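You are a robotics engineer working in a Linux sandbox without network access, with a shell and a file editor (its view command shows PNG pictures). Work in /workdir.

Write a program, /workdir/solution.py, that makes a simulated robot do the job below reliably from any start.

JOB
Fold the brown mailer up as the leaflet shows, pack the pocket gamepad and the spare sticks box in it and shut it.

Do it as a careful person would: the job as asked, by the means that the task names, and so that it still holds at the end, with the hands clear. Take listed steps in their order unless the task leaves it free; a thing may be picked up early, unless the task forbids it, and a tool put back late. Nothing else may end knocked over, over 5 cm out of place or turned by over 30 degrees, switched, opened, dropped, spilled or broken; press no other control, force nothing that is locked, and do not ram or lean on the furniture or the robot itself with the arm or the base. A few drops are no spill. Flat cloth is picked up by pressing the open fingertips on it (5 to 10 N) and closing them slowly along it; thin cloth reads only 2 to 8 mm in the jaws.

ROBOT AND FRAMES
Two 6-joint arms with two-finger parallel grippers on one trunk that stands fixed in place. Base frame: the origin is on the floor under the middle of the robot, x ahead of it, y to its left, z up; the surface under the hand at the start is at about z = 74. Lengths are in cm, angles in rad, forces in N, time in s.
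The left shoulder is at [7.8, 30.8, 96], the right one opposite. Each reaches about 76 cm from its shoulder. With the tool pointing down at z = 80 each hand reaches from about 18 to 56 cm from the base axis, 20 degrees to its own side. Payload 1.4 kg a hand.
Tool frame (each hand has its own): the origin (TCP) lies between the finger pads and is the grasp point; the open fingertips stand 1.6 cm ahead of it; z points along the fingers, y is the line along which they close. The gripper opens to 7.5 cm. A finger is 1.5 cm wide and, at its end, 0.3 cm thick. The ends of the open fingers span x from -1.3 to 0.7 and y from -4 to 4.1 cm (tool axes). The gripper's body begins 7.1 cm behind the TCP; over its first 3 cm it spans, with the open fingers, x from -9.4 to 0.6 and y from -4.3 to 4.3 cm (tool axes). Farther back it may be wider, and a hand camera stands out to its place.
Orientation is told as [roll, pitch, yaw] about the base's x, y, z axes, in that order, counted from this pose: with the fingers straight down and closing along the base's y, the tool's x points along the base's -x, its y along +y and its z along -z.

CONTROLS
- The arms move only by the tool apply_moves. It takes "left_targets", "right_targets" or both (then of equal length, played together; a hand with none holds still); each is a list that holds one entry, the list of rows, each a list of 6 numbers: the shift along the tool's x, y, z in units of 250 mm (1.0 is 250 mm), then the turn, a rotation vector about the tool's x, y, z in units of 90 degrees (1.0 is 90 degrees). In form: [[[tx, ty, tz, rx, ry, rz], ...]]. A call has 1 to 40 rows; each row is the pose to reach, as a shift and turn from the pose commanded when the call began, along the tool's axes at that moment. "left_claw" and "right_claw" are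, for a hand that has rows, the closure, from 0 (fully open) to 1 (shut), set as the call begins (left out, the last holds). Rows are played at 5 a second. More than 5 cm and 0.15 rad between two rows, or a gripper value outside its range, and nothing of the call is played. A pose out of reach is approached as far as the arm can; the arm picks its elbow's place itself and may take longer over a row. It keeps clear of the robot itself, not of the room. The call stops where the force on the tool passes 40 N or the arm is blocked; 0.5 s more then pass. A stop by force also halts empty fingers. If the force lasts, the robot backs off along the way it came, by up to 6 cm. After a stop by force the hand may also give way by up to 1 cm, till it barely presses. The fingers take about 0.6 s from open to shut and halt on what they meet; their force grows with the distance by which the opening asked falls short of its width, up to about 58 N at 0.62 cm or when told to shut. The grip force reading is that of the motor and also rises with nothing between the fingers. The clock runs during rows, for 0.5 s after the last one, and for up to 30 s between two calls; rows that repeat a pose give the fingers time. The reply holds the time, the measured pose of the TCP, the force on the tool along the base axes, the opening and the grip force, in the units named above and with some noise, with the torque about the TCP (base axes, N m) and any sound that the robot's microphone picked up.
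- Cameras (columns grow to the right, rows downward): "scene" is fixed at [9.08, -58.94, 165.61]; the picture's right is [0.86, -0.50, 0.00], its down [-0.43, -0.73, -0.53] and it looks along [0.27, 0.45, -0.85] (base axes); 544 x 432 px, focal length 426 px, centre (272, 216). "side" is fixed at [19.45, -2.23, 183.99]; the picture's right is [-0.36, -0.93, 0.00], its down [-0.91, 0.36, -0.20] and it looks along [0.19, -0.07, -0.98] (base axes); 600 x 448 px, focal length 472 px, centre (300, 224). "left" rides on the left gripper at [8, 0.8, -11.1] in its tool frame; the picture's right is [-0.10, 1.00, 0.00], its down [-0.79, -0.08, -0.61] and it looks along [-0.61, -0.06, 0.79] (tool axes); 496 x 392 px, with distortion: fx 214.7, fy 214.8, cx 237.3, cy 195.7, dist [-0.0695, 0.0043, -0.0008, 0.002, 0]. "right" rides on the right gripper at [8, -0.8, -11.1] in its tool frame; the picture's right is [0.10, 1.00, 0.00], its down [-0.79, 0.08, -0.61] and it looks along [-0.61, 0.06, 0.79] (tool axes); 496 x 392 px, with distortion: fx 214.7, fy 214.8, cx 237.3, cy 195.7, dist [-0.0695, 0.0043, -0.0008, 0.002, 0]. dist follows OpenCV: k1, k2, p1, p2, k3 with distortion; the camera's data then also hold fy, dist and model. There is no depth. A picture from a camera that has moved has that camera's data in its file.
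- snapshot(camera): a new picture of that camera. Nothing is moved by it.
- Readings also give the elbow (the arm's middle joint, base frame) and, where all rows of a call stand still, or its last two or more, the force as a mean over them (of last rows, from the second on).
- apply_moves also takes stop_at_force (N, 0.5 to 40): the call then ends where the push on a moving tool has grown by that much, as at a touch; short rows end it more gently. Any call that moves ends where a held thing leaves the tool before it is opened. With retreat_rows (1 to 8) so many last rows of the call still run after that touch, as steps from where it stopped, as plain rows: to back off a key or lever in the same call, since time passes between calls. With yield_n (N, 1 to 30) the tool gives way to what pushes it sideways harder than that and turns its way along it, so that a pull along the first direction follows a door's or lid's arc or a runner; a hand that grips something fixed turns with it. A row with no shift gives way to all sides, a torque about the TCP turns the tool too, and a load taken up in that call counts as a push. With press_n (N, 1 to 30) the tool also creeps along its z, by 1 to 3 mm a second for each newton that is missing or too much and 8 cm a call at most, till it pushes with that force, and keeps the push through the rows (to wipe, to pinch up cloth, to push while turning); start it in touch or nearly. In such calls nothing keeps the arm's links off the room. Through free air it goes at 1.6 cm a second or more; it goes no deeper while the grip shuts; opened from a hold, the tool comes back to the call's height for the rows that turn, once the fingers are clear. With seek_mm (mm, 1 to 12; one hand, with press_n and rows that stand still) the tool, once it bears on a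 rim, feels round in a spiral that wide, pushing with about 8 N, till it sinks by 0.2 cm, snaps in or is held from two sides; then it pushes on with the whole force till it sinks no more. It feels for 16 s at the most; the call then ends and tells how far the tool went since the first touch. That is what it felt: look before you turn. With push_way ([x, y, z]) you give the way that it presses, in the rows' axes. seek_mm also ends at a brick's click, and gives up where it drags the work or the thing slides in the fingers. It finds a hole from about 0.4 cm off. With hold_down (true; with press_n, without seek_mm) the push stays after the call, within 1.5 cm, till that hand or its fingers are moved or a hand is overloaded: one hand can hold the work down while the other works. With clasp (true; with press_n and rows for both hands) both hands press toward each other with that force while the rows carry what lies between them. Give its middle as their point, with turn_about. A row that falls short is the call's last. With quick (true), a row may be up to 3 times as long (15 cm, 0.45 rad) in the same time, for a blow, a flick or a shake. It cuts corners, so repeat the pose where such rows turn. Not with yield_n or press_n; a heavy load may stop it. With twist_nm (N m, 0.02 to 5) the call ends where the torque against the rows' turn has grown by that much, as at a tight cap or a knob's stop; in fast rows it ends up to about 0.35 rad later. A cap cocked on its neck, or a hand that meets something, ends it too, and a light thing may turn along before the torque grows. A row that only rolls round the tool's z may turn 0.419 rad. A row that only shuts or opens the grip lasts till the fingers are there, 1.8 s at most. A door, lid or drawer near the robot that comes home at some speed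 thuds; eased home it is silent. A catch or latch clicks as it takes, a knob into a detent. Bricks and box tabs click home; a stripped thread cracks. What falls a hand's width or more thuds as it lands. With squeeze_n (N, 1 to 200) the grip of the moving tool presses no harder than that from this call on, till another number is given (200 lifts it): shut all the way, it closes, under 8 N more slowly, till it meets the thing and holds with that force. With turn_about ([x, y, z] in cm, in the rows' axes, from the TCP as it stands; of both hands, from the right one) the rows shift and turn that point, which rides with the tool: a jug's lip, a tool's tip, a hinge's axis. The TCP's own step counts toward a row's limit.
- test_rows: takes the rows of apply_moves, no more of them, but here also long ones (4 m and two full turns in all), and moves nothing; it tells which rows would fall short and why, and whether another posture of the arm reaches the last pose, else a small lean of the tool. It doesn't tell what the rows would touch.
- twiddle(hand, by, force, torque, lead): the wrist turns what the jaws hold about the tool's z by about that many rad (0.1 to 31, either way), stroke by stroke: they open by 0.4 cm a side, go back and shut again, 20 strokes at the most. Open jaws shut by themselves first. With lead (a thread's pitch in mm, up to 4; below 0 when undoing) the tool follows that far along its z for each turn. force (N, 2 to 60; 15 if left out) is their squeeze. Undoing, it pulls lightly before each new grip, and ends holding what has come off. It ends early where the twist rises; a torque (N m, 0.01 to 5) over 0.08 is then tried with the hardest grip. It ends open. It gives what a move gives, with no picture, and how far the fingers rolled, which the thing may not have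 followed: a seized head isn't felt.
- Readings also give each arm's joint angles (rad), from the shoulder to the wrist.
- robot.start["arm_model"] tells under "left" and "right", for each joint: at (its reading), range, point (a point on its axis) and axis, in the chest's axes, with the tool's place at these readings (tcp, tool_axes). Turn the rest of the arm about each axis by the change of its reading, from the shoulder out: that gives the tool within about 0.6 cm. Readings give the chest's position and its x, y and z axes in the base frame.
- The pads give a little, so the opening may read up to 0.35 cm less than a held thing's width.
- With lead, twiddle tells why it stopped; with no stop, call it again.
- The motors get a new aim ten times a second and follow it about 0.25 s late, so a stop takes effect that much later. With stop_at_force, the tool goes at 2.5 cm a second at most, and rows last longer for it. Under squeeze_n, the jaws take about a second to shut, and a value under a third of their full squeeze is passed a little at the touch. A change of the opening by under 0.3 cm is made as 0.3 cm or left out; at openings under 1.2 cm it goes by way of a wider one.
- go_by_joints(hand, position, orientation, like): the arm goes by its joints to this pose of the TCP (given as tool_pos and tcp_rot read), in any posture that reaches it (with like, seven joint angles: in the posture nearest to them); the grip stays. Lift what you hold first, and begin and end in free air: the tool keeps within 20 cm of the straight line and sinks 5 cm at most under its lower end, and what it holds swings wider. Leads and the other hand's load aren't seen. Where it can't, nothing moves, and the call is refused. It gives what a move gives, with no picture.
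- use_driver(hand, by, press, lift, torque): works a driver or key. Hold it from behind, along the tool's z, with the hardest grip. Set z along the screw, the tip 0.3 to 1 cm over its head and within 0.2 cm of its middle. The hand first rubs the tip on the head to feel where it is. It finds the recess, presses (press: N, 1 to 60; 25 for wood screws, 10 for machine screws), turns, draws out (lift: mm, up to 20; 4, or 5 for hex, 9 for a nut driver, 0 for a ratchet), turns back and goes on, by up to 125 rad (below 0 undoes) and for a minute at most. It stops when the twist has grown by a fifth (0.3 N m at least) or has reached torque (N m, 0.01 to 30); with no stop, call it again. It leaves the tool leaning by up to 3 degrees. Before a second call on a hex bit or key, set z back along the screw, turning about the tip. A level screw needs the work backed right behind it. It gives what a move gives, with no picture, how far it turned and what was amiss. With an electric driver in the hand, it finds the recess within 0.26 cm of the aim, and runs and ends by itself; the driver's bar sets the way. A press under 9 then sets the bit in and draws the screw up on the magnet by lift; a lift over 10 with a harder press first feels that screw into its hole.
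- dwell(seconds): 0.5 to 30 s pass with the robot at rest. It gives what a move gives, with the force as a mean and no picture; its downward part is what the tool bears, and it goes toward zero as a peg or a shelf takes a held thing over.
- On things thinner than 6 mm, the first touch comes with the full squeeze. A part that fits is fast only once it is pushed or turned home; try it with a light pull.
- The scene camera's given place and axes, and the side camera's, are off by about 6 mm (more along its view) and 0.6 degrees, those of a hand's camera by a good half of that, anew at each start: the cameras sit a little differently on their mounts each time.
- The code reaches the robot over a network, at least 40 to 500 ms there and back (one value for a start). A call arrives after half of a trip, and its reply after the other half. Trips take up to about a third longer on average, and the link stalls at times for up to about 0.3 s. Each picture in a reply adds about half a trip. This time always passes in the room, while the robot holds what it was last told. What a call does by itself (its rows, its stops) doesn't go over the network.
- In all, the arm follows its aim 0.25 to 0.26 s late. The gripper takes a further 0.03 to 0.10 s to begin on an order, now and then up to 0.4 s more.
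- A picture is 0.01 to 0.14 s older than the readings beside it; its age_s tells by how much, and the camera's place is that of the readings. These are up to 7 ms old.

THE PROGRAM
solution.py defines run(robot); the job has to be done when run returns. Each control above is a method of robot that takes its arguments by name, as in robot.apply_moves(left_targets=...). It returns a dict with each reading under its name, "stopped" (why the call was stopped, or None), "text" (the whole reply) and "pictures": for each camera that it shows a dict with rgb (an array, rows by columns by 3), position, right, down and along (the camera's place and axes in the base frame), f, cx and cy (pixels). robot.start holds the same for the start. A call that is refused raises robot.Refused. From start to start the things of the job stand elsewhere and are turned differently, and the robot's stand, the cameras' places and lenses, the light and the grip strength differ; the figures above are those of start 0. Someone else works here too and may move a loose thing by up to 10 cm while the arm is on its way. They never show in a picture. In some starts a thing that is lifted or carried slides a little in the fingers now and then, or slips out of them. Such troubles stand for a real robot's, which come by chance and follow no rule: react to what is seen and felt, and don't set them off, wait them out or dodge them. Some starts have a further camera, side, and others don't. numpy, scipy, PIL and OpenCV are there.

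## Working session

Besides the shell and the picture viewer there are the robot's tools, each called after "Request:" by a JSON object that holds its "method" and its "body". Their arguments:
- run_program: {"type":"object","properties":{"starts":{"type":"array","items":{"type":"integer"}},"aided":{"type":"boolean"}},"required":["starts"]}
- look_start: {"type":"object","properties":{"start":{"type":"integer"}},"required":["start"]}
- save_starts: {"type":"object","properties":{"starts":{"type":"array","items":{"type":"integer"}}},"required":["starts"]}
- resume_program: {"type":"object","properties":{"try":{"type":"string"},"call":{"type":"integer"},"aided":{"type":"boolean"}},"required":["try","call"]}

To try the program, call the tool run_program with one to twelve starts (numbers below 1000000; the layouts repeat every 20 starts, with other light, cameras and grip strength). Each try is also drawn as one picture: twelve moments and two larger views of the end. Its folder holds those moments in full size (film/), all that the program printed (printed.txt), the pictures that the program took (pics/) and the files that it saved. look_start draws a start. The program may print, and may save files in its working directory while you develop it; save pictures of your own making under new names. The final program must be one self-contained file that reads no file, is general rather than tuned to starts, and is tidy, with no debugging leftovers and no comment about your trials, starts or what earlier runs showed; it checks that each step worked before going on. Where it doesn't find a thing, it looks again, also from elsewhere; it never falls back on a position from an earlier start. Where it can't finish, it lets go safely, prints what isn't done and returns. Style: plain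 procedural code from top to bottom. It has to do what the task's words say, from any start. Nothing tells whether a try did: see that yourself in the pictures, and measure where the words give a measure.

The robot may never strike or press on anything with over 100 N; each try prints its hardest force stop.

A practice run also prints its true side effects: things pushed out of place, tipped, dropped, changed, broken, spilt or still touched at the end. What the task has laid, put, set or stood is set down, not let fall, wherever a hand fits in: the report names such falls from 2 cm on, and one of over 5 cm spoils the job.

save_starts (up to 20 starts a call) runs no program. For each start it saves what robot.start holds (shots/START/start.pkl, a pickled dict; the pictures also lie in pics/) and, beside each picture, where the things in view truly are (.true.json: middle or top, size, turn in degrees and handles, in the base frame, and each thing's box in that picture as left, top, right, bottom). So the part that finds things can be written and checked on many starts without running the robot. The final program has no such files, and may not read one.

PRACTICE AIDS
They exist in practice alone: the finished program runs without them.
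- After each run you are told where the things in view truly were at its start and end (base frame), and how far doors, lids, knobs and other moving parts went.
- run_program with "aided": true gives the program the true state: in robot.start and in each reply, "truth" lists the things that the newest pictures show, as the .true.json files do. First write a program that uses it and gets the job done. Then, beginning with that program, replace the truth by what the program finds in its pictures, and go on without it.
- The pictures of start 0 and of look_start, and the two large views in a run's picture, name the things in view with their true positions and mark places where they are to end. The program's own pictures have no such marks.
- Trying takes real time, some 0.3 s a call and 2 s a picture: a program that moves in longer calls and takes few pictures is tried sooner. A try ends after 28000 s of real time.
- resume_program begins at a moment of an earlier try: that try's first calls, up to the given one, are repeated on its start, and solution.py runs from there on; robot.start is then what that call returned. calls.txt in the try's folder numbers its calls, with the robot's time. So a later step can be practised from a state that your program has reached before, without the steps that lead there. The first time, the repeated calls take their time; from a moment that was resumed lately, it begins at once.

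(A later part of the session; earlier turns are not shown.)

```bash
cd /workdir && cat src/arm.py src/model.py
```

```text
import contextlib
import re
import numpy as np
import cv2
from scipy.spatial.transform import Rotation

HANDS = ("left", "right")
SIDE = {"left": 1, "right": -1}
DOWN = np.diag([-1.0, 1.0, -1.0])
TIP = np.array([0.0, 0.0, 1.6])
JOINTS = [0, 1, 3, 4, 5, 6]
STIFFNESS = np.array([60.0, 62, 60, 10, 10, 9])
TABLE = 74.0
S = {}


class Failed(Exception):
    """A step went wrong, and may be tried again."""


class GiveUp(Exception):
    """The job can't be finished."""


def expm(v):
    return cv2.Rodrigues(np.asarray(v, float))[0]


def rotvec(R):
    return Rotation.from_matrix(R).as_rotvec()


def rot(axis, deg):
    return expm(np.eye(3)["xyz".index(axis)] * np.radians(deg))


def pose(p=(0, 0, 0), R=np.eye(3)):
    T = np.eye(4)
    T[:3, :3] = R
    T[:3, 3] = p
    return T


def inv(T):
    return pose(-T[:3, :3].T @ T[:3, 3], T[:3, :3].T)


def carry(T, pts):
    return np.asarray(pts, float) @ T[:3, :3].T + T[:3, 3]


def square(R):
    u, _, vt = np.linalg.svd(R)
    return u @ vt


def read_pose(r, hand):
    return pose(r[hand + "_tool_pos"], Rotation.from_euler("xyz", r[hand + "_tcp_rot"]).as_matrix() @ DOWN)


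def fk(hand, q):
    """Tool pose, joint points and joint axes of the ideal arm."""
    m = S["arm"][hand]
    T = pose(S["chest"])
    pts, axes = [], []
    for k in range(6):
        p, a = m["point"][k], m["axis"][k]
        pts.append(T[:3, :3] @ p + T[:3, 3])
        axes.append(T[:3, :3] @ a)
        R = expm(a * (q[k] - m["at"][k]))
        T = T @ pose(p - R @ p, R)
    return T @ m["tool"], np.array(pts), np.array(axes)


def ik(hand, goal, q0=None, spare=0.0):
    """Joint angles of the ideal arm for a tool pose, and how far they miss it. spare is kept from each joint's ends. Where
    the pose can't be had, the fingertips get there and the hand leans otherwise, which up to 17 degrees is no miss."""
    low, high = S["arm"][hand]["range"].T + np.radians(spare) * np.array([[1], [-1]])
    if q0 is None:
        w = carry(goal, [-4.4, 0, -16.6]) - S["chest"] - S["arm"][hand]["point"][0]
        q0 = [-SIDE[hand] * np.arctan2(w[1], w[0]), 0.6, 1.7, 0.5, 1.57, 0.0]
    q = np.clip(q0, low, high)
    for _ in range(60):
        T, pts, axes = fk(hand, q)
        tip = carry(T, TIP)
        e = np.r_[carry(goal, TIP) - tip, 4 * rotvec(goal[:3, :3] @ T[:3, :3].T)]
        J = np.vstack([np.cross(axes, tip - pts).T, 4 * axes.T])
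        for _ in range(2):
            d = np.linalg.solve(J.T @ J + 0.3 * np.eye(6), J.T @ e)
            J[:, ((q <= low) & (d < 0)) | ((q >= high) & (d > 0))] = 0
        if np.abs(d).max() < 1e-4:
            break
        q = np.clip(q + d * min(1, 0.4 / np.abs(d).max()), low, high)
    return q, np.linalg.norm(e[:3]) + 3 * max(0, np.linalg.norm(e[3:]) - 1.2)


def weight_torques(hand, q):
    T, p, a = fk(hand, q)
    places = np.array([p[0], (p[1] + p[2]) / 2, (p[2] + p[3]) / 2, (p[3] + p[4]) / 2, carry(T, [-4.4, 0, -15]), carry(T, [-3.5, 0, -9])])
    kg = np.array([0, 1.4, 1.0, 0.45, 0.4, 0.65])
    levers = np.array([kg[j:] @ (places[j:] - p[j]) for j in range(6)]) / 100
    return np.sum(a * np.cross(levers, [0, 0, -9.81]), 1)


# An arm's errors: joint offsets, sag per N m, backlash (all in degrees), shift and turn of its foot, turn of its camera.
ERROR_MEAN = np.r_[np.zeros(6), 0, 0.05, 0.08, 0.5, 0.6, 0.1, 0.17, 0.06, 0.03, 0.01, 0.05, 0.02, 0, 0, 0, 0, -0.8, np.zeros(7)]
ERROR_SPREAD = np.r_[0.5, 0.6, 0.7, 3, 3, 3, 0.01, 0.05, 0.08, 0.12, 0.25, 0.1, [0.04] * 6, [2.0] * 3, [0.4] * 3, [0.4] * 3, [0.05] * 3]


def joint_errors(hand, q, lean, p):
    return np.radians(p[:6] + p[6:12] * weight_torques(hand, q) + p[12:18] * lean)


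def foot_error(p):
    at = np.array([30.0, 0, 75])
    R = expm(np.radians(p[21:24]))
    return pose(at + p[18:21] - R @ at, R)


def true_pose(hand, q, lean=0.0, p=None):
    """Where the tool truly is at these joint readings; lean is the side of the backlash that each joint is on."""
    p = S["errors"][hand] if p is None else p
    return foot_error(p) @ fk(hand, q + joint_errors(hand, q, lean, p))[0]


def joints_for(hand, T, q0=None):
    """The joint readings at which the tool truly is at T."""
    p = S["errors"][hand]
    q, miss = ik(hand, inv(foot_error(p)) @ T, q0, np.array([3, 3, 22, 11, 7, 7]))
    return q - joint_errors(hand, q, 0.0, p), miss


def joints(hand):
    return np.array(S["reply"][hand + "_joint angles"])[JOINTS]


def leaning(hand):
    return np.clip((joints(hand) - S["told"][hand]) / np.radians(0.2), -1, 1)


def where(hand):
    """The tool's true pose now. What bends the motors beyond their friction also bends the links."""
    q = joints(hand)
    bent = q - S["told"][hand]
    load = STIFFNESS * (bent - np.clip(bent, -S["drag"][hand], S["drag"][hand]))
    return true_pose(hand, q + np.radians(S["errors"][hand][6:12]) * load, leaning(hand))


def begin(robot):
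    r = robot.start
    S.update(robot=robot, chest=np.array(r["chest position"]), reply=r, arm={}, errors={}, told={}, aim={}, goal={}, way={}, drag={},
             trim={}, mount={}, tint={h: (-0.42, 125.0) for h in HANDS}, angles=dict.fromkeys(PANELS, 0.0), box=np.array([34.0, 0, 0]),
             adrift=set(), clicks=0, pressed=None, place=None, holder=None, held_by=None, taken=None)
    for h in HANDS:
        m = r["arm_model"][h]
        axes = np.array(m["axis"])[JOINTS]
        S["arm"][h] = dict(at=np.array(m["at"])[JOINTS], point=np.array(m["point"])[JOINTS], range=np.array(m["range"])[JOINTS],
                           axis=axes / np.linalg.norm(axes, axis=1)[:, None], tool=pose(m["tcp"], square(np.array(m["tool_axes"]).T)))
        S["errors"][h] = ERROR_MEAN.copy()
        S["drag"][h] = np.radians([0.22, 0.85, 0.55, 0.55, 0.42, 0.36])
        start_from_here(h)


def spot(tip, yaw=0, lean=(0, 0), push=(0, 0, 0), step=2.5, finger=0, side=1, frame=None):
    """A waypoint: the place of the fingertips, the hand's turn and its lean toward x and y (degrees), the force that it is to
    push with, and the cm a row on the way there. With finger, the place is that of a point so far along the tool's y. It is
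    given in a frame (x, y, yaw) on the table, by default the mailer's; side -1 mirrors it."""
    x, y, turn = S["box"] if frame is None else frame
    w = np.r_[tip, yaw, lean, push, step, finger] * [1, side, 1, side, 1, side, 1, side, 1, 1, side]
    for k in (0, 4, 6):
        w[k:k + 2] = rot("z", turn)[:2, :2] @ w[k:k + 2]
    return w + np.r_[x, y, TABLE, turn, np.zeros(7)]


def attitude(yaw, lean):
    return expm(np.radians([-lean[1], lean[0], 0])) @ rot("z", yaw) @ DOWN


def tool(w):
    R = attitude(w[3], w[4:6])
    return pose(w[:3] - R @ (TIP + [0, w[10], 0]), R)


def turn_and_lean(R):
    tilt = np.cross([0, 0, 1], -R[:, 2])
    tilt *= np.arccos(np.clip(-R[2, 2], -1, 1)) / (np.linalg.norm(tilt) + 1e-9)
    return np.degrees(rotvec(expm(-tilt) @ R @ DOWN)[2]), np.degrees([tilt[1], -tilt[0]])


def start_from_here(hand):
    """After a stop the robot counts its rows from about where the hand is; only a jump makes that place exactly known again."""
    S["adrift"].add(hand)
    S["told"][hand] = S["aim"][hand] = joints(hand)
    S["way"][hand] = np.zeros(6)
    S["trim"][hand] = np.zeros(3)
    T = where(hand)
    yaw, lean = turn_and_lean(T[:3, :3])
    S["goal"][hand] = np.r_[carry(T, TIP), yaw, lean, 0, 0, 0, 2.5, 0]


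def jump(hand, w):
    """Go through free air to a waypoint, by the joints."""
    q, miss = joints_for(hand, tool(w))
    if miss > 0.3:
        raise Failed("the %s hand can't reach %s" % (hand, w[:3].round()))
    N = fk(hand, q)[0]
    S["reply"] = S["robot"].go_by_joints(
        hand=hand, position=N[:3, 3].tolist(), like=np.insert(q, 2, 0).tolist(),
        orientation=Rotation.from_matrix(N[:3, :3] @ DOWN).as_euler("xyz").tolist())
    S["adrift"].discard(hand)
    S["told"][hand] = S["aim"][hand] = q
    S["way"][hand] = np.zeros(6)
    S["trim"][hand] = np.zeros(3)
    S["goal"][hand] = w


def send(rows, claws, **options):
    """Play rows of joint angles, the same number for each hand. Tells why, if they were cut short."""
    rows = {h: [S["told"][h]] + list(qs) for h, qs in rows.items()}
    total = 0
    while total < len(next(iter(rows.values()))) - 1:
        steps = [inv(fk(h, qs[total])[0]) @ fk(h, qs[total + 1])[0] for h, qs in rows.items()]
        swing = max(np.abs(qs[total + 1] - qs[total]).max() for qs in rows.values())
        if swing > 0.2 or any(np.linalg.norm(D[:3, 3]) > 4.9 or np.linalg.norm(rotvec(D[:3, :3])) > 0.147 for D in steps):
            for qs in rows.values():
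                qs.insert(total + 1, (qs[total] + qs[total + 1]) / 2)
        else:
            total += 1
    for first in range(0, total, 40):
        args = dict(options)
        for h, qs in rows.items():
            back = inv(fk(h, qs[first])[0])
            steps = [back @ fk(h, q)[0] for q in qs[first + 1:first + 41]]
            args[h + "_targets"] = [[np.r_[D[:3, 3] / 25, rotvec(D[:3, :3]) / (np.pi / 2)].tolist() for D in steps]]
            if h in claws and first == 0:
                args[h + "_claw"] = float(claws[h])
        S["reply"] = S["robot"].apply_moves(**args)
        S["clicks"] += S["reply"]["text"].count("click")
        if S["reply"]["stopped"]:
            for h in HANDS:
                start_from_here(h)
            return S["reply"]["stopped"]
        short = re.search(r"out of reach.*?row (\d+).*", S["reply"]["text"])
        for h, qs in rows.items():
            k = first + int(short[1]) if short else min(first + 40, total)
            S["told"][h] = (qs[k - 1] + qs[k]) / 2 if short else qs[k]
        if short:
            return short[0]


def move(paths, claws={}, rest=0, again=2, **options):
    """Take each hand through its list of waypoints. The joints are soft, so each is told more than it should do: by what
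    the push will bend it, and by its friction. Card that slides off a finger stops a move, which then goes on again."""
    count = max(len(p) for p in paths.values())
    ways = {h: [S["goal"][h]] + list(p) + [p[-1]] * (count - len(p)) for h, p in paths.items()}
    rows = {h: [] for h in paths}
    aims, senses = dict(S["aim"]), dict(S["way"])
    for i in range(count):
        parts = 1
        for w in ways.values():
            d = w[i + 1] - w[i]
            parts = max(parts, np.linalg.norm(d[:3]) / w[i + 1][9], np.linalg.norm(d[3:6]) / 7.5, np.linalg.norm(d[6:9]) / 4)
        for h, w in ways.items():
            for t in np.linspace(0, 1, int(np.ceil(parts - 0.05)) + 1)[1:]:
                goal = w[i] + t * (w[i + 1] - w[i])
                q, miss = joints_for(h, pose(S["trim"][h]) @ tool(goal), aims[h])
                if miss > 2:
                    raise Failed("the %s hand can't reach %s" % (h, goal[:3].round()))
                T, points, axes = fk(h, q)
                torques = np.cross(axes, carry(T, TIP + [0, goal[10], 0]) - points) @ goal[6:9] / 100
                q = q + torques * (1 / STIFFNESS + np.radians(S["errors"][h][6:12]))
                aims[h], senses[h] = q, np.clip(senses[h] + (q - aims[h]) / np.radians(0.08), -1, 1)
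                q = q + senses[h] * (S["drag"][h] + np.radians(S["errors"][h][12:18]))
                rows[h].append(np.clip(q, *(S["arm"][h]["range"].T + [[0.01], [-0.01]])))
    goals = {**S["goal"], **{h: w[-1] for h, w in ways.items()}}
    S.update(aim=aims, way=senses, goal=dict(goals))
    why = send({h: qs + [qs[-1]] * rest for h, qs in rows.items()}, claws, **options)
    if why and again and "left the tool" in why:
        move({h: [w] for h, w in goals.items()}, claws, rest, again - 1, **options)
    elif why:
        raise Failed(why)


def tip_at(hand):
    """Where the point between the fingertips truly is, in the mailer's frame."""
    return carry(inv(flat_pose(*S["box"])) @ where(hand), TIP + [0, S["goal"][hand][10], 0])


def flat_pose(x, y, yaw):
    return pose([x, y, TABLE], rot("z", yaw))


def off_goal(hand):
    return carry(where(hand), TIP + [0, S["goal"][hand][10], 0]) - S["goal"][hand][:3]


def trim(hand, axes=(1, 1, 1)):
    """Make up, from now on, for what the free hand falls short of its goal."""
    S["trim"][hand] = np.clip(S["trim"][hand] - off_goal(hand) * axes, -0.8, 0.8)


def claw(width):
    return float(np.clip(1 - width / 7.5, 0, 1))


def opening(hand):
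    return S["reply"][hand + "_opening"]


def dirs(deg):
    return np.cos(np.radians(deg)), np.sin(np.radians(deg))


# The mailer's own frame: origin under the middle of its floor, x toward the lid, y to the left, z up.
CARD = 0.3


def make_panels():
    """name: (parent, a point on the crease, the way out from the crease, outline in the flat blank). The floor and the back
    wall both turn about their crease on the table, as the blank may rest on either."""
    P = {"floor": ("table", (5.66, 0), (-1, 0), [(-5.66, -9.82), (5.66, -9.82), (5.66, 9.82), (-5.66, 9.82)])}
    for n, parent, e in (("front", "floor", -1), ("back", "table", 1)):
        P[n] = (parent, (5.66 * e, 0), (e, 0), [(5.66 * e, -9.5), (11.95 * e, -9.5), (11.95 * e, 9.5), (5.66 * e, 9.5)])
    P["lid"] = ("back", (11.95, 0), (1, 0), [(11.95, -8.67), (22.95, -8.67), (22.95, 8.67), (11.95, 8.67)])
    half = [(22.95, 8.2), (26.5, 8.2), (27.55, 7.92), (28.32, 7.15), (28.6, 6.1)]
    P["tuck"] = ("lid", (22.95, 0), (1, 0), half + [(x, -y) for x, y in half[::-1]])
    for n, s in (("L", 1), ("R", -1)):
        for wall, e in (("front", -1), ("back", 1)):
            ear = [(6.0, 9.5), (6.0, 14.3), (6.4, 14.7), (10.1, 14.7), (11.5, 12.3), (11.7, 9.5)]
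            P[wall + n] = (wall, (0, 9.5 * s), (0, s), [(x * e, y * s) for x, y in ear])
        for kind, parent, y0, y1, x0, x1 in (("outer", "floor", 9.82, 16.13, 5.8, 5.8), ("top", "outer" + n, 16.13, 16.8, 5.4, 5.35),
                                             ("inner", "top" + n, 16.8, 22.9, 5.35, 5.05)):
            P[kind + n] = (parent, (0, y0 * s), (0, s), [(-x0, y0 * s), (-x1, y1 * s), (x1, y1 * s), (x0, y0 * s)])
        wing = [(12.25, 8.67), (12.45, 9.6), (12.9, 10.6), (14.3, 12.25), (16.9, 14.1), (20.3, 14.1), (22.2, 8.67)]
        P["wing" + n] = ("lid", (0, 8.67 * s), (0, s), [(x, y * s) for x, y in wing])
    return P


PANELS = make_panels()
BLANK = [p[3] for p in PANELS.values()]


def frames(angles):
    """Where each panel of the flat blank goes with the creases at these angles (degrees)."""
    F = {"table": np.eye(4)}
    for n, (parent, at, out, _) in PANELS.items():
        R = expm(np.array([out[1], -out[0], 0.0]) * np.radians(angles.get(n, 0.0)))
        p = np.array([at[0], at[1], CARD / 2])
        F[n] = F[parent] @ pose(p - R @ p, R)
    return F


def make_edges(gap=0.6):
    """Points along the flat blank's cut edges, each with the way out of the card there."""
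    rows = []
    for n, (_, _, _, outline) in PANELS.items():
        pts = np.array(outline, float)
        lines = [(a, b, pts.mean(0), 1) for a, b in zip(pts[:-1], pts[1:])]
        if n == "floor":
            lines = [(np.array([1.9 * e, y * s]), np.array([4.05 * e, y * s]), np.array([3 * e, 9.17 * s]), -1)
                     for e in (1, -1) for s in (1, -1) for y in (8.93,)]
        elif n in ("back", "lid") or n[:3] == "top":
            lines = []
        elif n == "front":
            arc = [np.array([-11.95 + 1.1 * np.cos(a), 1.1 * np.sin(a)]) for a in np.radians([-75, -37, 0, 37, 75])]
            lines = [(np.array([-11.95, 1.3 * s]), np.array([-11.95, 9.4 * s]), pts.mean(0), 1) for s in (1, -1)]
            lines += [(a, b, np.array([-11.95, 0]), -1) for a, b in zip(arc[:-1], arc[1:])]
        elif n[:5] == "outer":
            lines = [lines[0], lines[2]]
        elif n[:5] == "inner":
            y = pts[1, 1]
            lines = [lines[0], lines[2]] + [(np.array([a, y]), np.array([b, y]), pts.mean(0), 1) for a, b in ((-5, -4.2), (-1.7, 1.7), (4.2, 5))]
        for a, b, middle, sign in lines:
            count = max(1, int(round(np.linalg.norm(b - a) / gap)))
            out = np.array([b[1] - a[1], a[0] - b[0]]) / np.linalg.norm(b - a)
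            out *= sign * np.sign(out @ (a - middle))
            rows += [[*(a + (b - a) * (i + 0.5) / count), *out] for i in range(count)]
    return np.array(rows)


EDGES = make_edges()
ROUND = [(3.5 + 2.5 * np.cos(a), 2.5 * np.sin(a)) for a in np.radians(range(-90, 91, 30))]
THINGS = {"gamepad": dict(outline=ROUND + [(-x, -y) for x, y in ROUND], width=5.0, height=1.7),
          "sticks box": dict(outline=[(3.5, 2.25), (-3.5, 2.25), (-3.5, -2.25), (3.5, -2.25)], width=4.5, height=2.0)}
```

```bash
cd /workdir && cat src/see.py
```

```text
# Pictures are redrawn as those of an ideal camera with this focal length, centre and size.
FOCAL, CENTRE, SIZE = 215.0, np.array([280.0, 215.0]), (560, 430)
# Views from above cover this part of the table, in cells of half a centimetre.
GRID = np.stack(np.meshgrid(np.arange(8, 80, 0.5), np.arange(-60, 60, 0.5), indexing="ij"), -1)


def project(pts):
    return FOCAL * pts[..., :2] / np.maximum(pts[..., 2:], 0.5) + CENTRE


def sample(image, uv):
    uv = uv.astype(np.float32)
    return cv2.remap(image, uv[..., 0], uv[..., 1], cv2.INTER_LINEAR)


def ramp(x, low, high):
    return np.clip((x - low) / (high - low), 0, 1)


def cover(solids):
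    """The pixels that convex solids cover; their corners are given in the camera's frame."""
    mask = np.zeros(SIZE[::-1], np.uint8)
    corners = np.int32(16 * np.clip(project(np.vstack(solids)), -3000, 3000) + 0.5)
    for part in np.split(corners, np.cumsum([len(s) for s in solids[:-1]], dtype=int)):
        cv2.fillConvexPoly(mask, cv2.convexHull(part), 1, shift=4)
    return mask


def view_of(hand, pic, q, lean, width):
    """Straighten a hand camera's picture and tell its colours apart. warm is 0 on the blue mat and 1 on the brown card; grey
    things have 0.63 and the sticks box has -0.5. clear is what the gripper doesn't hide."""
    x, y = np.moveaxis((np.stack(np.meshgrid(*map(np.arange, SIZE)), -1) - CENTRE) / FOCAL, -1, 0)
    k1, k2, p1, p2, k3 = pic.get("dist", np.zeros(5))
    r2 = x * x + y * y
    gain = 1 + r2 * (k1 + r2 * (k2 + r2 * k3))
    u = pic["f"] * (x * gain + 2 * p1 * x * y + p2 * (r2 + 2 * x * x)) + pic["cx"] - 0.5
    v = pic.get("fy", pic["f"]) * (y * gain + p1 * (r2 + 2 * y * y) + 2 * p2 * x * y) + pic["cy"] - 0.5
    rgb = cv2.remap(pic["rgb"], np.float32(u), np.float32(v), cv2.INTER_CUBIC, borderMode=cv2.BORDER_REPLICATE)
    S["mount"].setdefault(hand, inv(fk(hand, q)[0]) @ pose(pic["position"], square(np.array([pic["right"], pic["down"], pic["along"]]).T)))
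    finger = np.array([(0.6, 0, 1.6), (-0.5, 0, 1.6), (0.6, 0.8, -1), (0.6, 2.7, -5), (0.6, 2.7, -7), (0.6, 0, -7), (-9, 0, -6), (-6, 0, -5)])
    body = [(x, y, z) for x in (-9, 0.6) for y in (-4.5, 4.5) for z in (-5.7, -12)]
    own = cover([carry(inv(S["mount"][hand]), p) for p in (body, finger + [0, width / 2, 0], finger * [1, -1, 1] - [0, width / 2, 0])])
    clear = (u > 0) & (v > 0) & (u < pic["rgb"].shape[1] - 1) & (v < pic["rgb"].shape[0] - 1) & (cv2.dilate(own, np.ones((7, 7))) == 0)
    r, g, b = cv2.split(cv2.GaussianBlur(np.float32(rgb), (0, 0), 0.7) + 8)
    full = np.where(r > 255, np.maximum(r, 0.9 * g * g / b), r)  # what red would read if it weren't overexposed
    warm = np.log(full / b)
    blue = (warm < -0.2) & (g > 60) & clear
    if blue.sum() > 3000:
        S["tint"][hand] = np.median(warm[blue]), np.median(g[blue])
    return dict(hand=hand, q=q, lean=lean, rgb=rgb, red=r, clear=np.float32(clear),
                warm=np.float32((warm - S["tint"][hand][0]) / 0.92), bright=np.float32(g / S["tint"][hand][1]))


def photos(hands):
    """A picture from each of these hands, once they have come to rest."""
    S["reply"] = S["robot"].dwell(seconds=0.5)
    return [view_of(h, S["robot"].snapshot(camera=h)["pictures"][h], joints(h), leaning(h), opening(h)) for h in hands]


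def eye(view):
    """Where the camera truly was."""
    return true_pose(view["hand"], view["q"], view["lean"]) @ S["mount"][view["hand"]]


def evidence(view, name):
    """For each pixel, 1 where it shows a thing of this colour, -1 where it shows something else, and 0 where it can't tell."""
    warm = view["warm"]
    grey = ramp(warm, 0.35, 0.5) * ramp(warm, 0.85, 0.75)
    known = view["clear"] * (1 - cv2.erode(grey * ramp(view["bright"], 0.7, 0.5), np.ones((3, 3))))
    if name == "card":
        core = cv2.erode(ramp(warm, 0.78, 0.88) * ramp(warm, 1.45, 1.3), np.ones((2, 2)))
        like = cv2.dilate(core, np.ones((6, 6)), anchor=(2, 2)) * ramp(warm, 0.3, 0.65)
    elif name == "mat":
        like = ramp(warm, 0.4, 0.2)
    elif name == "gamepad":
        like = cv2.dilate(cv2.erode(grey, np.ones((5, 5))), np.ones((7, 7))) * ramp(warm, 0.15, 0.45)
    else:
        like = cv2.morphologyEx(ramp(warm, -0.13, -0.3), cv2.MORPH_CLOSE, np.ones((7, 7)))
    return np.float32((2 * like - 1) * known)


def from_above(view, name, height):
    """A picture's evidence for a colour, laid on the level plane at this height. What is seen at a slant counts less."""
    camera = eye(view)
    rays = np.dstack([GRID, np.full(GRID.shape[:2], TABLE + height)]) - camera[:3, 3]
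    steep = np.float32(ramp(-rays[..., 2] / np.linalg.norm(rays, axis=-1), 0.3, 0.5))
    return steep * sample(evidence(view, name), project(rays @ camera[:3, :3]))


def footprint(outlines, place, grow=0.0, origin=GRID[0, 0], shape=GRID.shape[:2]):
    """The cells that these outlines cover when they lie at (x, y, yaw), widened by grow."""
    mask = np.zeros(shape, np.uint8)
    for outline in outlines:
        cells = 2 * (np.array(outline) @ rot("z", place[2])[:2, :2].T + place[:2] - origin)
        cv2.fillPoly(mask, [np.int32(np.round(16 * cells[:, ::-1]))], 1, shift=4)
    return widened(mask > 0, grow)


def distance_to(cells):
    return cv2.distanceTransform(np.uint8(~cells), cv2.DIST_L2, 5) / 2


def widened(cells, by):
    return distance_to(cells) <= by


def best_match(views, name, height, outlines, yaws, rim, allowed=True):
    """Where from above these outlines are best filled with a colour that is missing on a rim round them; and how well, up to 1."""
    layers = np.array([from_above(v, name, height) * S.get("mat", True) for v in views])
    n = int(2 * (np.linalg.norm(np.vstack(outlines), axis=1).max() + rim)) + 1
    padded = np.pad(layers.sum(0) / np.maximum(abs(layers).sum(0), 1), n)
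    found = []
    for yaw in yaws:
        inner, outer = [footprint(outlines, np.array([0, 0, yaw]), grow, np.full(2, -n / 2), (2 * n + 1,) * 2) for grow in (0, rim)]
        template = np.float32(inner / inner.sum() - (outer & ~inner) / (outer & ~inner).sum()) / 2
        _, score, _, (j, i) = cv2.minMaxLoc(cv2.matchTemplate(padded, template, cv2.TM_CCORR) * np.float32(allowed))
        found.append((score, *GRID[i, j], yaw))
    return np.array(max(found)[1:]), max(found)[0]


def silhouette_fit(views, name, solids, guess, steps, scans={}):
    """Change the numbers that solids takes till its outline agrees best with the pictures. scans gives for some of them
    values to try first. Also tells the share of the outline's seen area that has the colour, less the rest."""
    seen = [(inv(eye(v)), evidence(v, name)) for v in views]

    def tally(x, layer=lambda e: e):
        parts = solids(x)
        return sum(cv2.sumElems(cv2.copyTo(layer(e), cover([carry(back, p) for p in parts])))[0] for back, e in seen)

    def score(x):
        return tally(x) - 2 * np.sum(((x - guess) / steps) ** 2) ** 0.5

    x, best = guess, score(guess)
    for size in (1, 0.5, 0.25, 0.12, 0.06):
        for sweep in range(12):
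            before = best
            for k, step in enumerate(np.diag(steps)):
                scan = scans.get(k, []) if sweep == 1 and size > 0.4 else []
                for trial in [x + size * step, x - size * step] + [x + step * (value - x[k]) / steps[k] for value in scan]:
                    value = score(trial)
                    if value > best:
                        x, best = trial, value
            if best <= before and sweep > 0:
                break
    return x, tally(x) / max(tally(x, abs), 1)


def prism(outline, low, high):
    return np.array([(x, y, z) for x, y in outline for z in (low, high)])


def find_thing(name, views, near=None, floor=0.0):
    """A thing's place (x, y, yaw) on the mat or near a place, or None."""
    outline, height = THINGS[name]["outline"], THINGS[name]["height"]
    allowed = S["table"] if near is None else np.linalg.norm(GRID - near[:2], axis=-1) < 14
    place, score = best_match(views, name, floor + 0.8 * height, [outline], range(0, 180, 10), 1.5, allowed)
    if score < (0.55 if near is None else 0.45):
        return None
    views = sorted(views, key=lambda v: -np.sum(from_above(v, name, floor + height)[footprint([outline], place)]))[:3]
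    body = prism(outline, floor, floor + height)
    place, share = silhouette_fit(views, name, lambda x: [carry(flat_pose(*x), body)], place, np.array([0.6, 0.6, 6]))
    return place if share > 0.5 else None


def find_mailer(views, names):
    """Fit the mailer's place and the angles of these creases. Tells how well that agrees with the pictures, up to 1."""
    slabs = {n: prism(p[3], 0, CARD) for n, p in PANELS.items()}

    def solids(x):
        F, B = frames({**S["angles"], **dict(zip(names, np.clip(x[3:], least, most)))}), flat_pose(*x[:3])
        return [carry(B @ F[n], slab) for n, slab in slabs.items()]

    least = [-40 if n == "lid" else 0 for n in names]
    most = [{"oute": 90, "wing": 125}.get(n[:4], 100) for n in names]
    guess = np.r_[S["box"], [S["angles"][n] for n in names]]
    scans = {3 + k: range(low, 105, 10) for k, low in enumerate(least)}
    x, share = silhouette_fit(views, "card", solids, guess, np.r_[1, 1, 3, [8] * len(names)], scans)
    S["box"] = x[:3]
    S["angles"].update(zip(names, np.clip(x[3:], least, most)))
    S["angles"].update(back=S["angles"]["back"] + S["angles"]["floor"], floor=0.0)  # the next push lays the floor down
    return share


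def map_table(views):
    """Note where the mat is free or lies under the flat blank, how far it spreads, and where on it no big thing stands."""
    mat = np.max([from_above(v, "mat", 0) for v in views], 0) > 0.5
    free = widened(~widened(~mat, 1), 1) | footprint(BLANK, S["box"], 1)
    labels = cv2.connectedComponents(np.uint8(free))[1]
    S["free"] = labels == np.bincount(labels[free]).argmax()
    S["mat"] = np.outer(np.maximum.accumulate(S["free"].sum(1) > 100), S["free"].sum(0) > 20)
    S["table"] = S["mat"] & ~widened(~widened(S["free"] | ~S["mat"], 7.5), 8.5)


def flat_fit(view, seen, reaches=(35, 30, 25, 18, 12, 8, 5, 3, 2, 2, 2)):
    """Draw the flat blank's pose in the camera's frame onto its edges in the picture. Also tells how many edge points agree."""
    warm = ramp(view["warm"], 0.6, 0.85) * ramp(view["red"], 53, 83) * cv2.erode(view["clear"], np.ones((5, 5)))
    blue = ramp(view["warm"], 0.35, 0.12)
    P = np.c_[EDGES[:, :2], np.full(len(EDGES), CARD)]
    N = np.c_[EDGES[:, 2:], np.zeros(len(EDGES))]
    rows = np.arange(len(EDGES))
    for reach in reaches:
        Q = carry(seen, P)
        uv = project(Q)
        t = project(carry(seen, P + 0.1 * np.cross(N, [0, 0, 1]))) - uv
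        n = np.c_[t[:, 1], -t[:, 0]] / (np.linalg.norm(t, axis=1)[:, None] + 1e-9)
        n *= np.sign(np.sum(n * (project(carry(seen, P + 0.1 * N)) - uv), 1))[:, None]
        d = np.arange(-reach - 4, reach + 4.01, 0.5)
        line = uv[:, None] + d[None, :, None] * n[:, None]
        r, w, b = [sample(np.float32(layer), line) for layer in (view["red"], warm, blue)]
        g = (r[:, 7:-9] - r[:, 9:-7]) / (r[:, 4:-12] + 12) * w[:, 3:-13]
        if reach > 4:
            g = g * np.maximum(b[:, 16:], b[:, 12:-4])
        d = d[8:-8]
        k = np.clip(np.argmax(g * np.exp(-0.5 * (d / reach) ** 2), 1), 1, len(d) - 2)
        before, peak, after = g[rows, k - 1], g[rows, k], g[rows, k + 1]
        off = d[k] + 0.25 * np.clip((before - after) / np.minimum(before - 2 * peak + after, -1e-6), -2, 2)
        ok = (peak > 0.06) & (Q[:, 2] > 3)
        J = np.stack([np.sum((project(Q + 1e-3 * dq) - uv) * n, 1) / 1e-3 for dq in [*np.eye(3), *(np.cross(a, Q) for a in np.eye(3))]], 1)
        x = np.zeros(6)
        for _ in range(6):
            weight = ok / (1 + ((off - J @ x) / max(0.5, reach / 4)) ** 2)
            x = np.linalg.solve(J.T @ (weight[:, None] * J) + np.diag([1, 1, 1, 100, 100, 100]) * reach ** 2 / 4, J.T @ (weight * off))
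        seen = pose(x[:3], expm(x[3:])) @ seen
    return seen, np.sum(ok & (np.abs(off - J @ x) < 1))


def tip_pixel(gray, guess):
    x0, y0 = np.int32(guess) - 16
    g = cv2.resize(np.float32(gray[y0:y0 + 36, x0:x0 + 32]), None, fx=6, fy=6, interpolation=cv2.INTER_CUBIC)
    dark, bright = np.percentile(g, 3), np.median(g[:24])
    _, labels, stats, _ = cv2.connectedComponentsWithStats(np.uint8(g < (dark + bright) / 2))
    ys, xs = np.nonzero(labels == 1 + np.argmax(stats[1:, 4]))
    return np.array([x0 + (xs[ys <= ys.min() + 6].mean() + 0.5) / 6, y0 + ys.min() / 6]) - 0.5


def camera_mount(hand, views):
    """The camera's pose on the tool, from where the open fingertips show in its pictures."""
    M = S["mount"][hand]
    gray = np.max([v["rgb"].max(-1) for v in views if v["hand"] == hand], 0)
    A, b = np.zeros((3, 3)), np.zeros(3)
    for tip in ([0.58, 3.93, 1.6], [0.58, -3.93, 1.6]):
        d = M[:3, :3] @ np.r_[(tip_pixel(gray, project(carry(inv(M), tip))) - CENTRE) / FOCAL, 1]
        across = np.eye(3) - np.outer(d, d) / (d @ d)
        A, b = A + across, b + across @ tip
    return pose(np.linalg.solve(A, b), M[:3, :3])


def fit_arms(views, box):
    """Fit both arms' errors and the blank's place to what the hand cameras saw of the flat blank. Gives each view's misfit."""
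    mounts = {h: camera_mount(h, views) for h in HANDS}
    ahead = {h: ik(h, pose((42, 30 * SIDE[h], 88), DOWN))[0] for h in HANDS}
    n = len(ERROR_MEAN)

    def unpack(z):
        errors = {h: ERROR_MEAN + ERROR_SPREAD * z[k * n:k * n + n] for k, h in enumerate(HANDS)}
        return errors, {h: mounts[h] @ pose(p[27:30], expm(np.radians(p[24:27]))) for h, p in errors.items()}, box + z[-3:]

    def misfit(z):
        errors, mount, place = unpack(z)
        out = []
        for v in views:
            h = v["hand"]
            D = inv(true_pose(h, v["q"], v["lean"], errors[h])) @ flat_pose(*place) @ inv(v["seen"]) @ inv(mount[h])
            out.append(np.r_[(carry(D, TIP) - TIP) / 0.06, np.degrees(rotvec(D[:3, :3])) / 0.13] * v["weight"])
        for h, q in ahead.items():  # straight ahead of its shoulder a hand is about where it reads
            out.append((true_pose(h, q, 0.0, errors[h]) - fk(h, q)[0])[:3, 3] / [0.3, 0.2, 0.15])
        return np.concatenate(out)

    z = np.zeros(2 * n + 3)
    prior = np.diag(np.r_[np.ones(2 * n), [0.01] * 3])
    for _ in range(3):
        e = misfit(z)
        J = np.stack([(misfit(z + 0.01 * d) - e) / 0.01 for d in np.eye(len(z))], 1)
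        z = z - np.linalg.solve(J.T @ J + prior, J.T @ e + prior @ z)
    S["errors"], S["mount"], S["box"] = unpack(z)
    return np.sqrt(np.mean(misfit(z)[:-6].reshape(-1, 6) ** 2, 1))
```

```bash
cd /workdir && cat src/dbg.py; cat mock.py; cat off.py; cat t/sum.py; cat st.py
```

```text
import pickle, base64, zlib, sys
np.set_printoptions(precision=2, suppress=True, linewidth=200)
SHORT = {"front wall": "front", "back wall": "back", "lid": "lid", "tuck flap": "tuck"}
for _n, _k in (("left", "L"), ("right", "R")):
    SHORT.update({_n + " " + a: b + _k for a, b in {"front ear": "front", "back ear": "back", "outer wall": "outer", "wall top": "top", "inner wall": "inner", "lid wing": "wing"}.items()})
D = dict(box=None, angles={}, things={}, snaps=0, stage=0, said={}, file=None, what="", lastbox=None, fixes=0)


def fm(v, n=1):
    return "(" + ",".join("%.*f" % (n, x) for x in v) + ")"


def log(*a):
    if D["file"] is None:
        D["file"] = open("log.txt", "w", buffering=1)
    print(*a, file=D["file"])


def truth_of(r):
    ang, box = {}, None
    for t in r.get("truth") or []:
        if t["name"] == "brown mailer":
            box = np.r_[t["centre"], (t["yaw"] + 270) % 360 - 180, t["tilt"]]
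        elif t["name"][13:] in SHORT and "now" in t:
            ang[SHORT[t["name"][13:]]] = t["now"]
    return box, ang


def note_truth(r):
    box, ang = truth_of(r)
    D["fresh"] = ang
    D["angles"] = {**D["angles"], **ang}
    if box is not None:
        D["box"] = box
    for t in r.get("truth") or []:
        name = {"pocket gamepad": "gamepad", "spare sticks box": "sticks box"}.get(t["name"])
        if name:
            D["things"] = {**D["things"], name: np.array([*t["centre"], t["yaw"], t["tilt"]])}


def state():
    return {k: v for k, v in S.items() if k not in ("robot", "reply", "views")}


def callers(n=2):
    f, who = sys._getframe(2), []
    while f is not None and len(who) < n:
        if f.f_code.co_name not in ("send", "move", "wrapped", "<listcomp>", "<lambda>", "_send", "repeat", "fold"):
            who.append("%s:%d" % (f.f_code.co_name, f.f_lineno))
        f = f.f_back
    return "<".join(who)


def tell(tag, hands):
    r = S["reply"]
    note_truth(r)
    ch = {k: v for k, v in D["angles"].items() if abs(v - D["said"].get(k, 0)) > 1.4}
    D["said"].update(ch)
    moved = ""
    if D["box"] is not None:
        b = D["box"]
        if D["lastbox"] is None or np.any(abs(b - D["lastbox"]) > [0.25, 0.25, 9, 1.0, 1.5]):
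            moved = "BOX%s err%s" % (fm(b[[0, 1, 3, 4]]), fm(S["box"] - b[[0, 1, 3]]))
            D["lastbox"] = b
    for k, v in D["things"].items():
        if np.linalg.norm((v - D["said"].get(k, 0))[:3]) > 0.5:
            moved += " %s%s" % (k[:3].upper(), fm(v))
            D["said"][k] = v
    log("%d %.0f %s" % (S["robot"]._n - 1, r["time_s"], tag), moved, " ".join("%s=%.0f" % kv for kv in sorted(ch.items())), "|",
        *["%s%s off%s F%s%s" % (h[0], fm(tip_at(h)), fm(off_goal(h)), fm(r[h + "_contact_force"], 0), " w%.2f" % r[h + "_opening"]) for h in hands],
        *[l for l in r["text"].split("\n") if "sound" in l or "click" in l or "heard" in l or "out of reach" in l], r["stopped"] or "")


_send, _view_of, _find_mailer, _find_thing, _repeat, _calibrate, _choose, _run, _fit_arms = send, view_of, find_mailer, find_thing, repeat, calibrate, choose_places, run, fit_arms


def send(rows, claws, **options):
    why = _send(rows, claws, **options)
    tell(callers(), list(rows))
    return why


def photos(hands):
    S["reply"] = S["robot"].dwell(seconds=0.5)
    out = []
    for h in hands:
        r = S["robot"].snapshot(camera=h)
        note_truth(r)
        pickle.dump(dict(what=D["what"], who=callers(3), cam=h, pic=r["pictures"][h], q=joints(h), lean=leaning(h), box=D["box"], angles=D["angles"], fresh=D["fresh"], things=D["things"],
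                         t=S["reply"]["time_s"], opening={h: opening(h) for h in HANDS}, S=state()), open("snap%03d.pkl" % D["snaps"], "wb"))
        out.append(dict(view_of(h, r["pictures"][h], joints(h), leaning(h), opening(h)), n=D["snaps"]))
        D["snaps"] += 1
    return out


def find_mailer(views, names):
    share = _find_mailer(views, names)
    txt = "  LOOK %s share %.2f box %s" % ([v["n"] for v in views], share, fm(S["box"]))
    if D["box"] is None:
        log(txt, " ".join("%s=%.0f" % (n, S["angles"][n]) for n in names))
        return share
    e = S["box"] - D["box"][[0, 1, 3]]
    txt += " err " + fm(e, 2) + " " + " ".join("%s=%.0f/%.0f" % (n, S["angles"][n], D["angles"].get(n, -99)) for n in names)
    if SHADOW:
        if np.any(abs(e) > [0.4, 0.4, 2.0]):
            S["box"] = D["box"][[0, 1, 3]]
            txt += " FIXBOX"
        for n, a in D["angles"].items():
            if abs(S["angles"][n] - a) > (3 if n in ("back", "front") else 8):
                S["angles"][n] = a
                txt += " FIX" + n
        share = 1.0
    log(txt)
    return share


def find_thing(name, views, near=None, floor=0.0):
    place = _find_thing(name, views, near, floor)
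    t = D["things"].get(name)
    txt = "  THING %s %s near=%s floor=%.1f -> %s" % (name, [v["n"] for v in views][-3:], near is not None, floor, None if place is None else fm(place))
    if t is not None:
        txt += " true " + fm(t)
        there = abs(t[2] - 74 - floor - 0.9) < 1.0 and (near is None or np.linalg.norm(t[:2] - near[:2]) < (8 if floor else 14))
        if SHADOW and near is not None:
            if there and (place is None or np.linalg.norm(place[:2] - t[:2]) > 0.7):
                place, txt = t[[0, 1, 3]], txt + " FIXTHING"
            elif not there and place is not None:
                place, txt = None, txt + " FIXGHOST"
    log(txt)
    return place


def fit_arms(views, box):
    res = _fit_arms(views, box)
    log("  CAL", len(views), "residual %.2f" % res.max(), fm(S["box"], 2), None if D["box"] is None else fm(S["box"] - D["box"][[0, 1, 3]], 2))
    return res


def calibrate():
    if SAVED is None:
        _calibrate()


def choose_places():
    if "places" not in S:
        S["places"] = _choose()
        log("  PLACES", fm(S["places"][0]), fm(S["places"][1]))
    return S["places"]


def repeat(what, done, step, *args, rests={}):
    if D.get("depth"):
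        log("  NESTED", what, fm(S["box"]))
        print("stage", D["stage"], "re-placed")
        return _repeat(what, done, step, *args, rests=rests)
    D["stage"] += 1
    D["what"] = what
    if D["stage"] < S.get("stage", 0):
        return
    if D["stage"] > STOP:
        raise GiveUp("stop")
    if "views" not in S:
        look()
    S["stage"] = D["stage"]
    pickle.dump(dict(state(), _n=S["robot"]._n - 1, opening={h: opening(h) for h in HANDS}), open("state_%d.pkl" % D["stage"], "wb"))
    log("STAGE", D["stage"], what, "call", S["robot"]._n - 1)
    count = []
    D["depth"] = 1
    _repeat(what, done, lambda *a: (count.append(1), log("  TRY", len(count)), step(*a)), *args, rests=rests)
    D["depth"] = 0
    if len(count) > 1:
        print("stage", D["stage"], what, "took", len(count))


def run(robot):
    if SAVED is not None:
        globals()["begin"] = restore
    note_truth(robot.start)
    _run(robot)
    log("END", S["reply"]["time_s"])


def restore(robot):
    S.update(pressed=None, place=None, adrift=set())
    S.update(pickle.loads(zlib.decompress(base64.b64decode(SAVED))))
    S["angles"].setdefault("floor", 0.0)
    S.update(robot=robot, reply=robot.dwell(seconds=0.5))


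def mark(name):
    pickle.dump(dict(state(), _n=S["robot"]._n - 1, opening={h: opening(h) for h in HANDS}), open("state_%s.pkl" % name, "wb"))
    log("MARK", name, "call", S["robot"]._n - 1)
import sys; sys.path.insert(0,'/workdir'); import plan
import os,pickle,numpy as np,io,contextlib,inspect,json,types
P=types.ModuleType('P'); src=''.join(open('/workdir/src/%s.py'%f).read() for f in ('arm','model','see','job')); open('/tmp/mocksol.py','w').write(src)
exec(compile(src,'/tmp/mocksol.py','exec'),P.__dict__); globals().update({k:v for k,v in P.__dict__.items() if k[0]!='_'})
N=int(sys.argv[1]); 
T={}
for c in ('side','scene'):
    for t in json.load(open(f'/workdir/shots/{N}/pics/000_{c}.true.json'))['things']: T[t['name']]=t
BOX=np.array([*T['brown mailer']['centre'][:2],T['brown mailer']['yaw']+90])
ITEMS={k:np.array([*T[n]['centre'][:2],T[n]['yaw']]) for k,n in (('gamepad','pocket gamepad'),('sticks box','spare sticks box'))}
INBOX=set()
ideal={h:[] for h in HANDS}
_jf=P.joints_for
def jf(h,T,q0=None):
    q,m=_jf(h,T,q0)
    if sys._getframe(1).f_code.co_name in('move','jump'): ideal[h].append(q)
    return q,m
P.joints_for=jf
def calibrate():
    S['box']=BOX.copy(); cx=np.mean([ITEMS[k][0] for k in ITEMS]); cy=np.mean([ITEMS[k][1] for k in ITEMS])*0.5+BOX[1]*0.5+2
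    S['free']=(abs(GRID[...,0]-cx+5)<22)&(abs(GRID[...,1]-cy)<40); S['table']=S['mat']=S['free']; S['views']=[]
    for h in HANDS: jump(h,beside(h))
P.calibrate=calibrate
_cp=P.choose_places
def cp():
    near,work,busy=_cp()
    if 'W' in os.environ: work=np.array([float(v) for v in os.environ['W'].split(',')]); near[1]=work[1]
    return near,work,busy
P.choose_places=cp
P.photos=lambda hands:[]
P.find_mailer=lambda v,n:1.0
P.find_thing=lambda name,v,near=None,floor=0:(ITEMS[name].copy() if (name in INBOX)==(floor>0) else None)
_sd=P.set_down
def set_down(hand,w):
    name=S['taken'][1]; _sd(hand,w); print('set',name,ITEMS[name],'->',w[[0,1,3]].round(1)); ITEMS[name]=w[[0,1,3]]
    if w[2]>74.6: INBOX.add(name)
P.set_down=set_down
_take=P.take
def take(name):
    P.MOCK_W=THINGS[name]['width']; h=_take(name); P.MOCK_W=7.0; return h
P.take=take
P.withdraw=lambda:(_ for _ in ()).throw(RuntimeError('withdraw'))
class Mock:
    class Refused(Exception): pass
    def __init__(s):
        s.r0=pickle.load(open('/workdir/shots/12/start.pkl','rb')); s._n=1; s.t=0
        s.q={h:np.array(s.r0[h+'_joint angles'])[JOINTS] for h in HANDS}; s.open={h:7.5 for h in HANDS}; s.trace=[]; s.real=[]
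        s.now=dict(s.q); s.start=dict(s.r0); s.was={h:False for h in HANDS}
    def extra(s):
        f=sys._getframe(2); who=[]
        while f and len(who)<3:
            if f.f_code.co_filename.endswith('mocksol.py') and f.f_code.co_name not in ('send','move','<listcomp>','repeat','fold','do_job','run'): who.append('%s:%d'%(f.f_code.co_name,f.f_lineno))
            f=f.f_back
        return dict(holder=S['holder'],box=np.array(S['box']),angles=dict(S['angles']),who='<'.join(who),items={k:v.copy() for k,v in ITEMS.items() if k not in INBOX and not (S['taken'] and S['taken'][1]==k)},pushing={h:np.linalg.norm(S['goal'][h][6:9])>0 or s.was[h] for h in HANDS})
    def reply(s):
        s.was={h:np.linalg.norm(S['goal'][h][6:9])>0 for h in HANDS}
        r=dict(s.r0); r.update(time_s=s.t,text='',stopped=None); s._n+=1; s.t+=0.3
        for h in HANDS: r[h+'_joint angles']=np.insert(s.now[h],2,0); r[h+'_opening']=s.open[h]
        return r
    def flush(s,ex):
        n=max(len(v) for v in ideal.values())
        for i in range(n):
            for h in HANDS:
                if i<len(ideal[h]): s.now[h]=ideal[h][i]
            s.real.append((s._n,dict(s.now),dict(s.open),ex))
        for h in HANDS: ideal[h].clear()
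    def apply_moves(s,**a):
        rows={}; ex=s.extra()
        for h in HANDS:
            if h+'_claw' in a: s.open[h]=max(0.2,7.5*(1-a[h+"_claw"])) if a.get("squeeze_n",200)>100 or a[h+"_claw"]<1 else getattr(P,"MOCK_W",7.0) if 'latch' not in ex['who'] else 0.9
            if h+'_targets' in a:
                T0=fk(h,s.q[h])[0]; rows[h]=[]; q=s.q[h]
                for r in a[h+'_targets'][0]:
                    q,m=ik(h,T0@pose(np.array(r[:3])*25,expm(np.array(r[3:])*np.pi/2)),q); rows[h].append(q)
        for i in range(len(next(iter(rows.values())))):
            for h in rows: s.q[h]=rows[h][i]
            s.t+=0.2; s.trace.append((s._n,dict(s.q),dict(s.open),ex))
        s.t+=0.5; s.flush(ex)
        return s.reply()
    def go_by_joints(s,hand,position,orientation,like):
        ex=s.extra(); s.q[hand]=np.array(like)[JOINTS]; s.t+=1.5; s.trace.append((s._n,dict(s.q),dict(s.open),ex)); s.flush(ex); return s.reply()
    def dwell(s,seconds): s.t+=seconds; return s.reply()
P.where=lambda h:true_pose(h,joints(h))
m=Mock(); P.begin(m)
try: P.do_job()
except Exception as e: print('EXC',repr(e),repr(e.__context__),m.real[-1][3]['who'])
print('layout',N,'mock: time %.0f calls %d'%(m.t,m._n))
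import geo,lib0
lib0.S.update(S); cards={}; bad={}
def note(key,d,*w):
    if d<bad.get(key,(9,))[0]: bad[key]=(round(float(d),1),*map(str,w))
ONLY=sys.argv[2].split(',') if len(sys.argv)>2 else ['']
for (n,q,op,ex) in m.trace[::2]:
    if not any(o in ex['who'] for o in ONLY): continue
    n=ex['who']; C={h:geo.cloud(h,q[h],op[h]) for h in HANDS}
    for h in HANDS:
        d,k=geo.trunk_gap(C[h])
        if d<1.4: note((n,h+' trunk'),d,k)
    d,a,b=geo.arm_gap(C['left'],C['right'])
    if d<1.5: note((n,'cmd arms'),d,a,b)
for n,q,op,ex in m.real:
    if not any(o in ex['who'] for o in ONLY): continue
    n=ex['who']; T={h:true_pose(h,q[h]) for h in HANDS}; C={h:geo.cloud(h,q[h],op[h],T[h]) for h in HANDS}
    key=(tuple(ex['box']),tuple(sorted(ex['angles'].items())))
    if key not in cards: lib0.S['box']=ex['box']; cards[key]=plan.card(ex['angles'])
    for h in HANDS:
        A=C[h]; z=carry(inv(T[h]),A[0])[:,2]; k=z<-1.2
        if n.split(':')[0] in ('travel','take','put_in','set_down','look','locate','hold'):
            if ex['pushing'][h] or ex['holder']==h or n.startswith('hold'): k=z<-6.5
            d,a,b=geo.arm_gap((A[0][k],A[1][k]),cards[key])
            if d<0.7: note((n,h+' card'),d,a,b)
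        for name,pl in ex['items'].items():
            if 'take' in n or 'set_down' in n: continue
            p=carry(inv(flat_pose(*pl)),A[0]); L=6 if name=='gamepad' else 3.5
            d=np.linalg.norm(np.maximum(abs(p)-[L,2.5,2],0),axis=1)
            if d.min()<1: note((n,h+' '+name),d.min(),A[1][d.argmin()])
        k=z<-3; i=np.argmin(A[0][k,2])
        if A[0][k,2][i]<75.0: note((n,h+' table'),A[0][k,2][i]-74,A[1][k][i])
for k,v in sorted(bad.items()): print('  NEAR',*k,*v)
import sys; sys.path.insert(0,'/workdir')
import pickle,glob,time,numpy as np,cv2
import solution as P
from solution import *
def snaps(run,start):
    d=glob.glob(f'/workdir/runs/{int(run):03d}_start{start}')[0]
    return [s for s in (pickle.load(open(f,'rb')) for f in sorted(glob.glob(d+'/snap*.pkl'))) if 'q' in s]
def starts(run): return sorted(int(d.split('start')[1]) for d in glob.glob(f'/workdir/runs/{int(run):03d}_start*'))
def use(s):
    S.clear(); S.update(pickle.loads(pickle.dumps(s['S']))); S['tint']={h:(t[0],t[-1]) for h,t in S['tint'].items()}; S['reply']={h+'_joint angles':np.insert(S['told'][h],2,0) for h in HANDS}
def view(s): return P._view_of(s['cam'],s['pic'],s['q'],s['lean'],s['opening'][s['cam']])
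def mont(ims,cols,sc=1,out='/workdir/t/a.png'):
    ims=[cv2.resize(i,None,fx=sc,fy=sc,interpolation=cv2.INTER_AREA if sc<1 else cv2.INTER_CUBIC) for i in ims]
    while len(ims)%cols: ims.append(np.zeros_like(ims[0]))
    cv2.imwrite(out,np.vstack([np.hstack(ims[i:i+cols]) for i in range(0,len(ims),cols)]))
import sys,glob,re
for d in sorted(glob.glob('/workdir/runs/%03d_start*'%int(sys.argv[1])),key=lambda d:int(d.split('start')[1])):
    L=open(d+'/log.txt').read().split('\n'); st=0; tries={}; worst=(0,''); low=(9,'')
    for l in L:
        if l.startswith('STAGE'): st=int(l.split()[1])
        if l.startswith('  TRY'): tries[st]=tries.get(st,0)+1
        m=re.search(r'LOOK .* share ([\d.]+)',l)
        if m: low=min(low,(float(m[1]),st))
        m=re.search(r'LOOK .* err \(([-\d.]+),([-\d.]+)',l)
        if m: worst=max(worst,(max(abs(float(m[1])),abs(float(m[2]))),st))
    print(d.split('/')[-1],'last stage',st,'retries',{k:v for k,v in tries.items() if v>1},'worst look',worst,'low share',low,L[-2][:12])
import sys,pickle,zlib,base64,glob
if len(sys.argv)<2:
    open('/workdir/src/saved.py','w').write('\n\nSAVED = None\n'); sys.exit()
d=glob.glob('/workdir/runs/%03d_start%s'%(int(sys.argv[1]),sys.argv[2]))[0]
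s=pickle.load(open(d+'/state_%s.pkl'%sys.argv[3],'rb'))
open('/workdir/src/saved.py','w').write('\n\nSAVED = "%s"\n'%base64.b64encode(zlib.compress(pickle.dumps(s))).decode())
print(d.split('/')[-1],'call',s['_n'])
```

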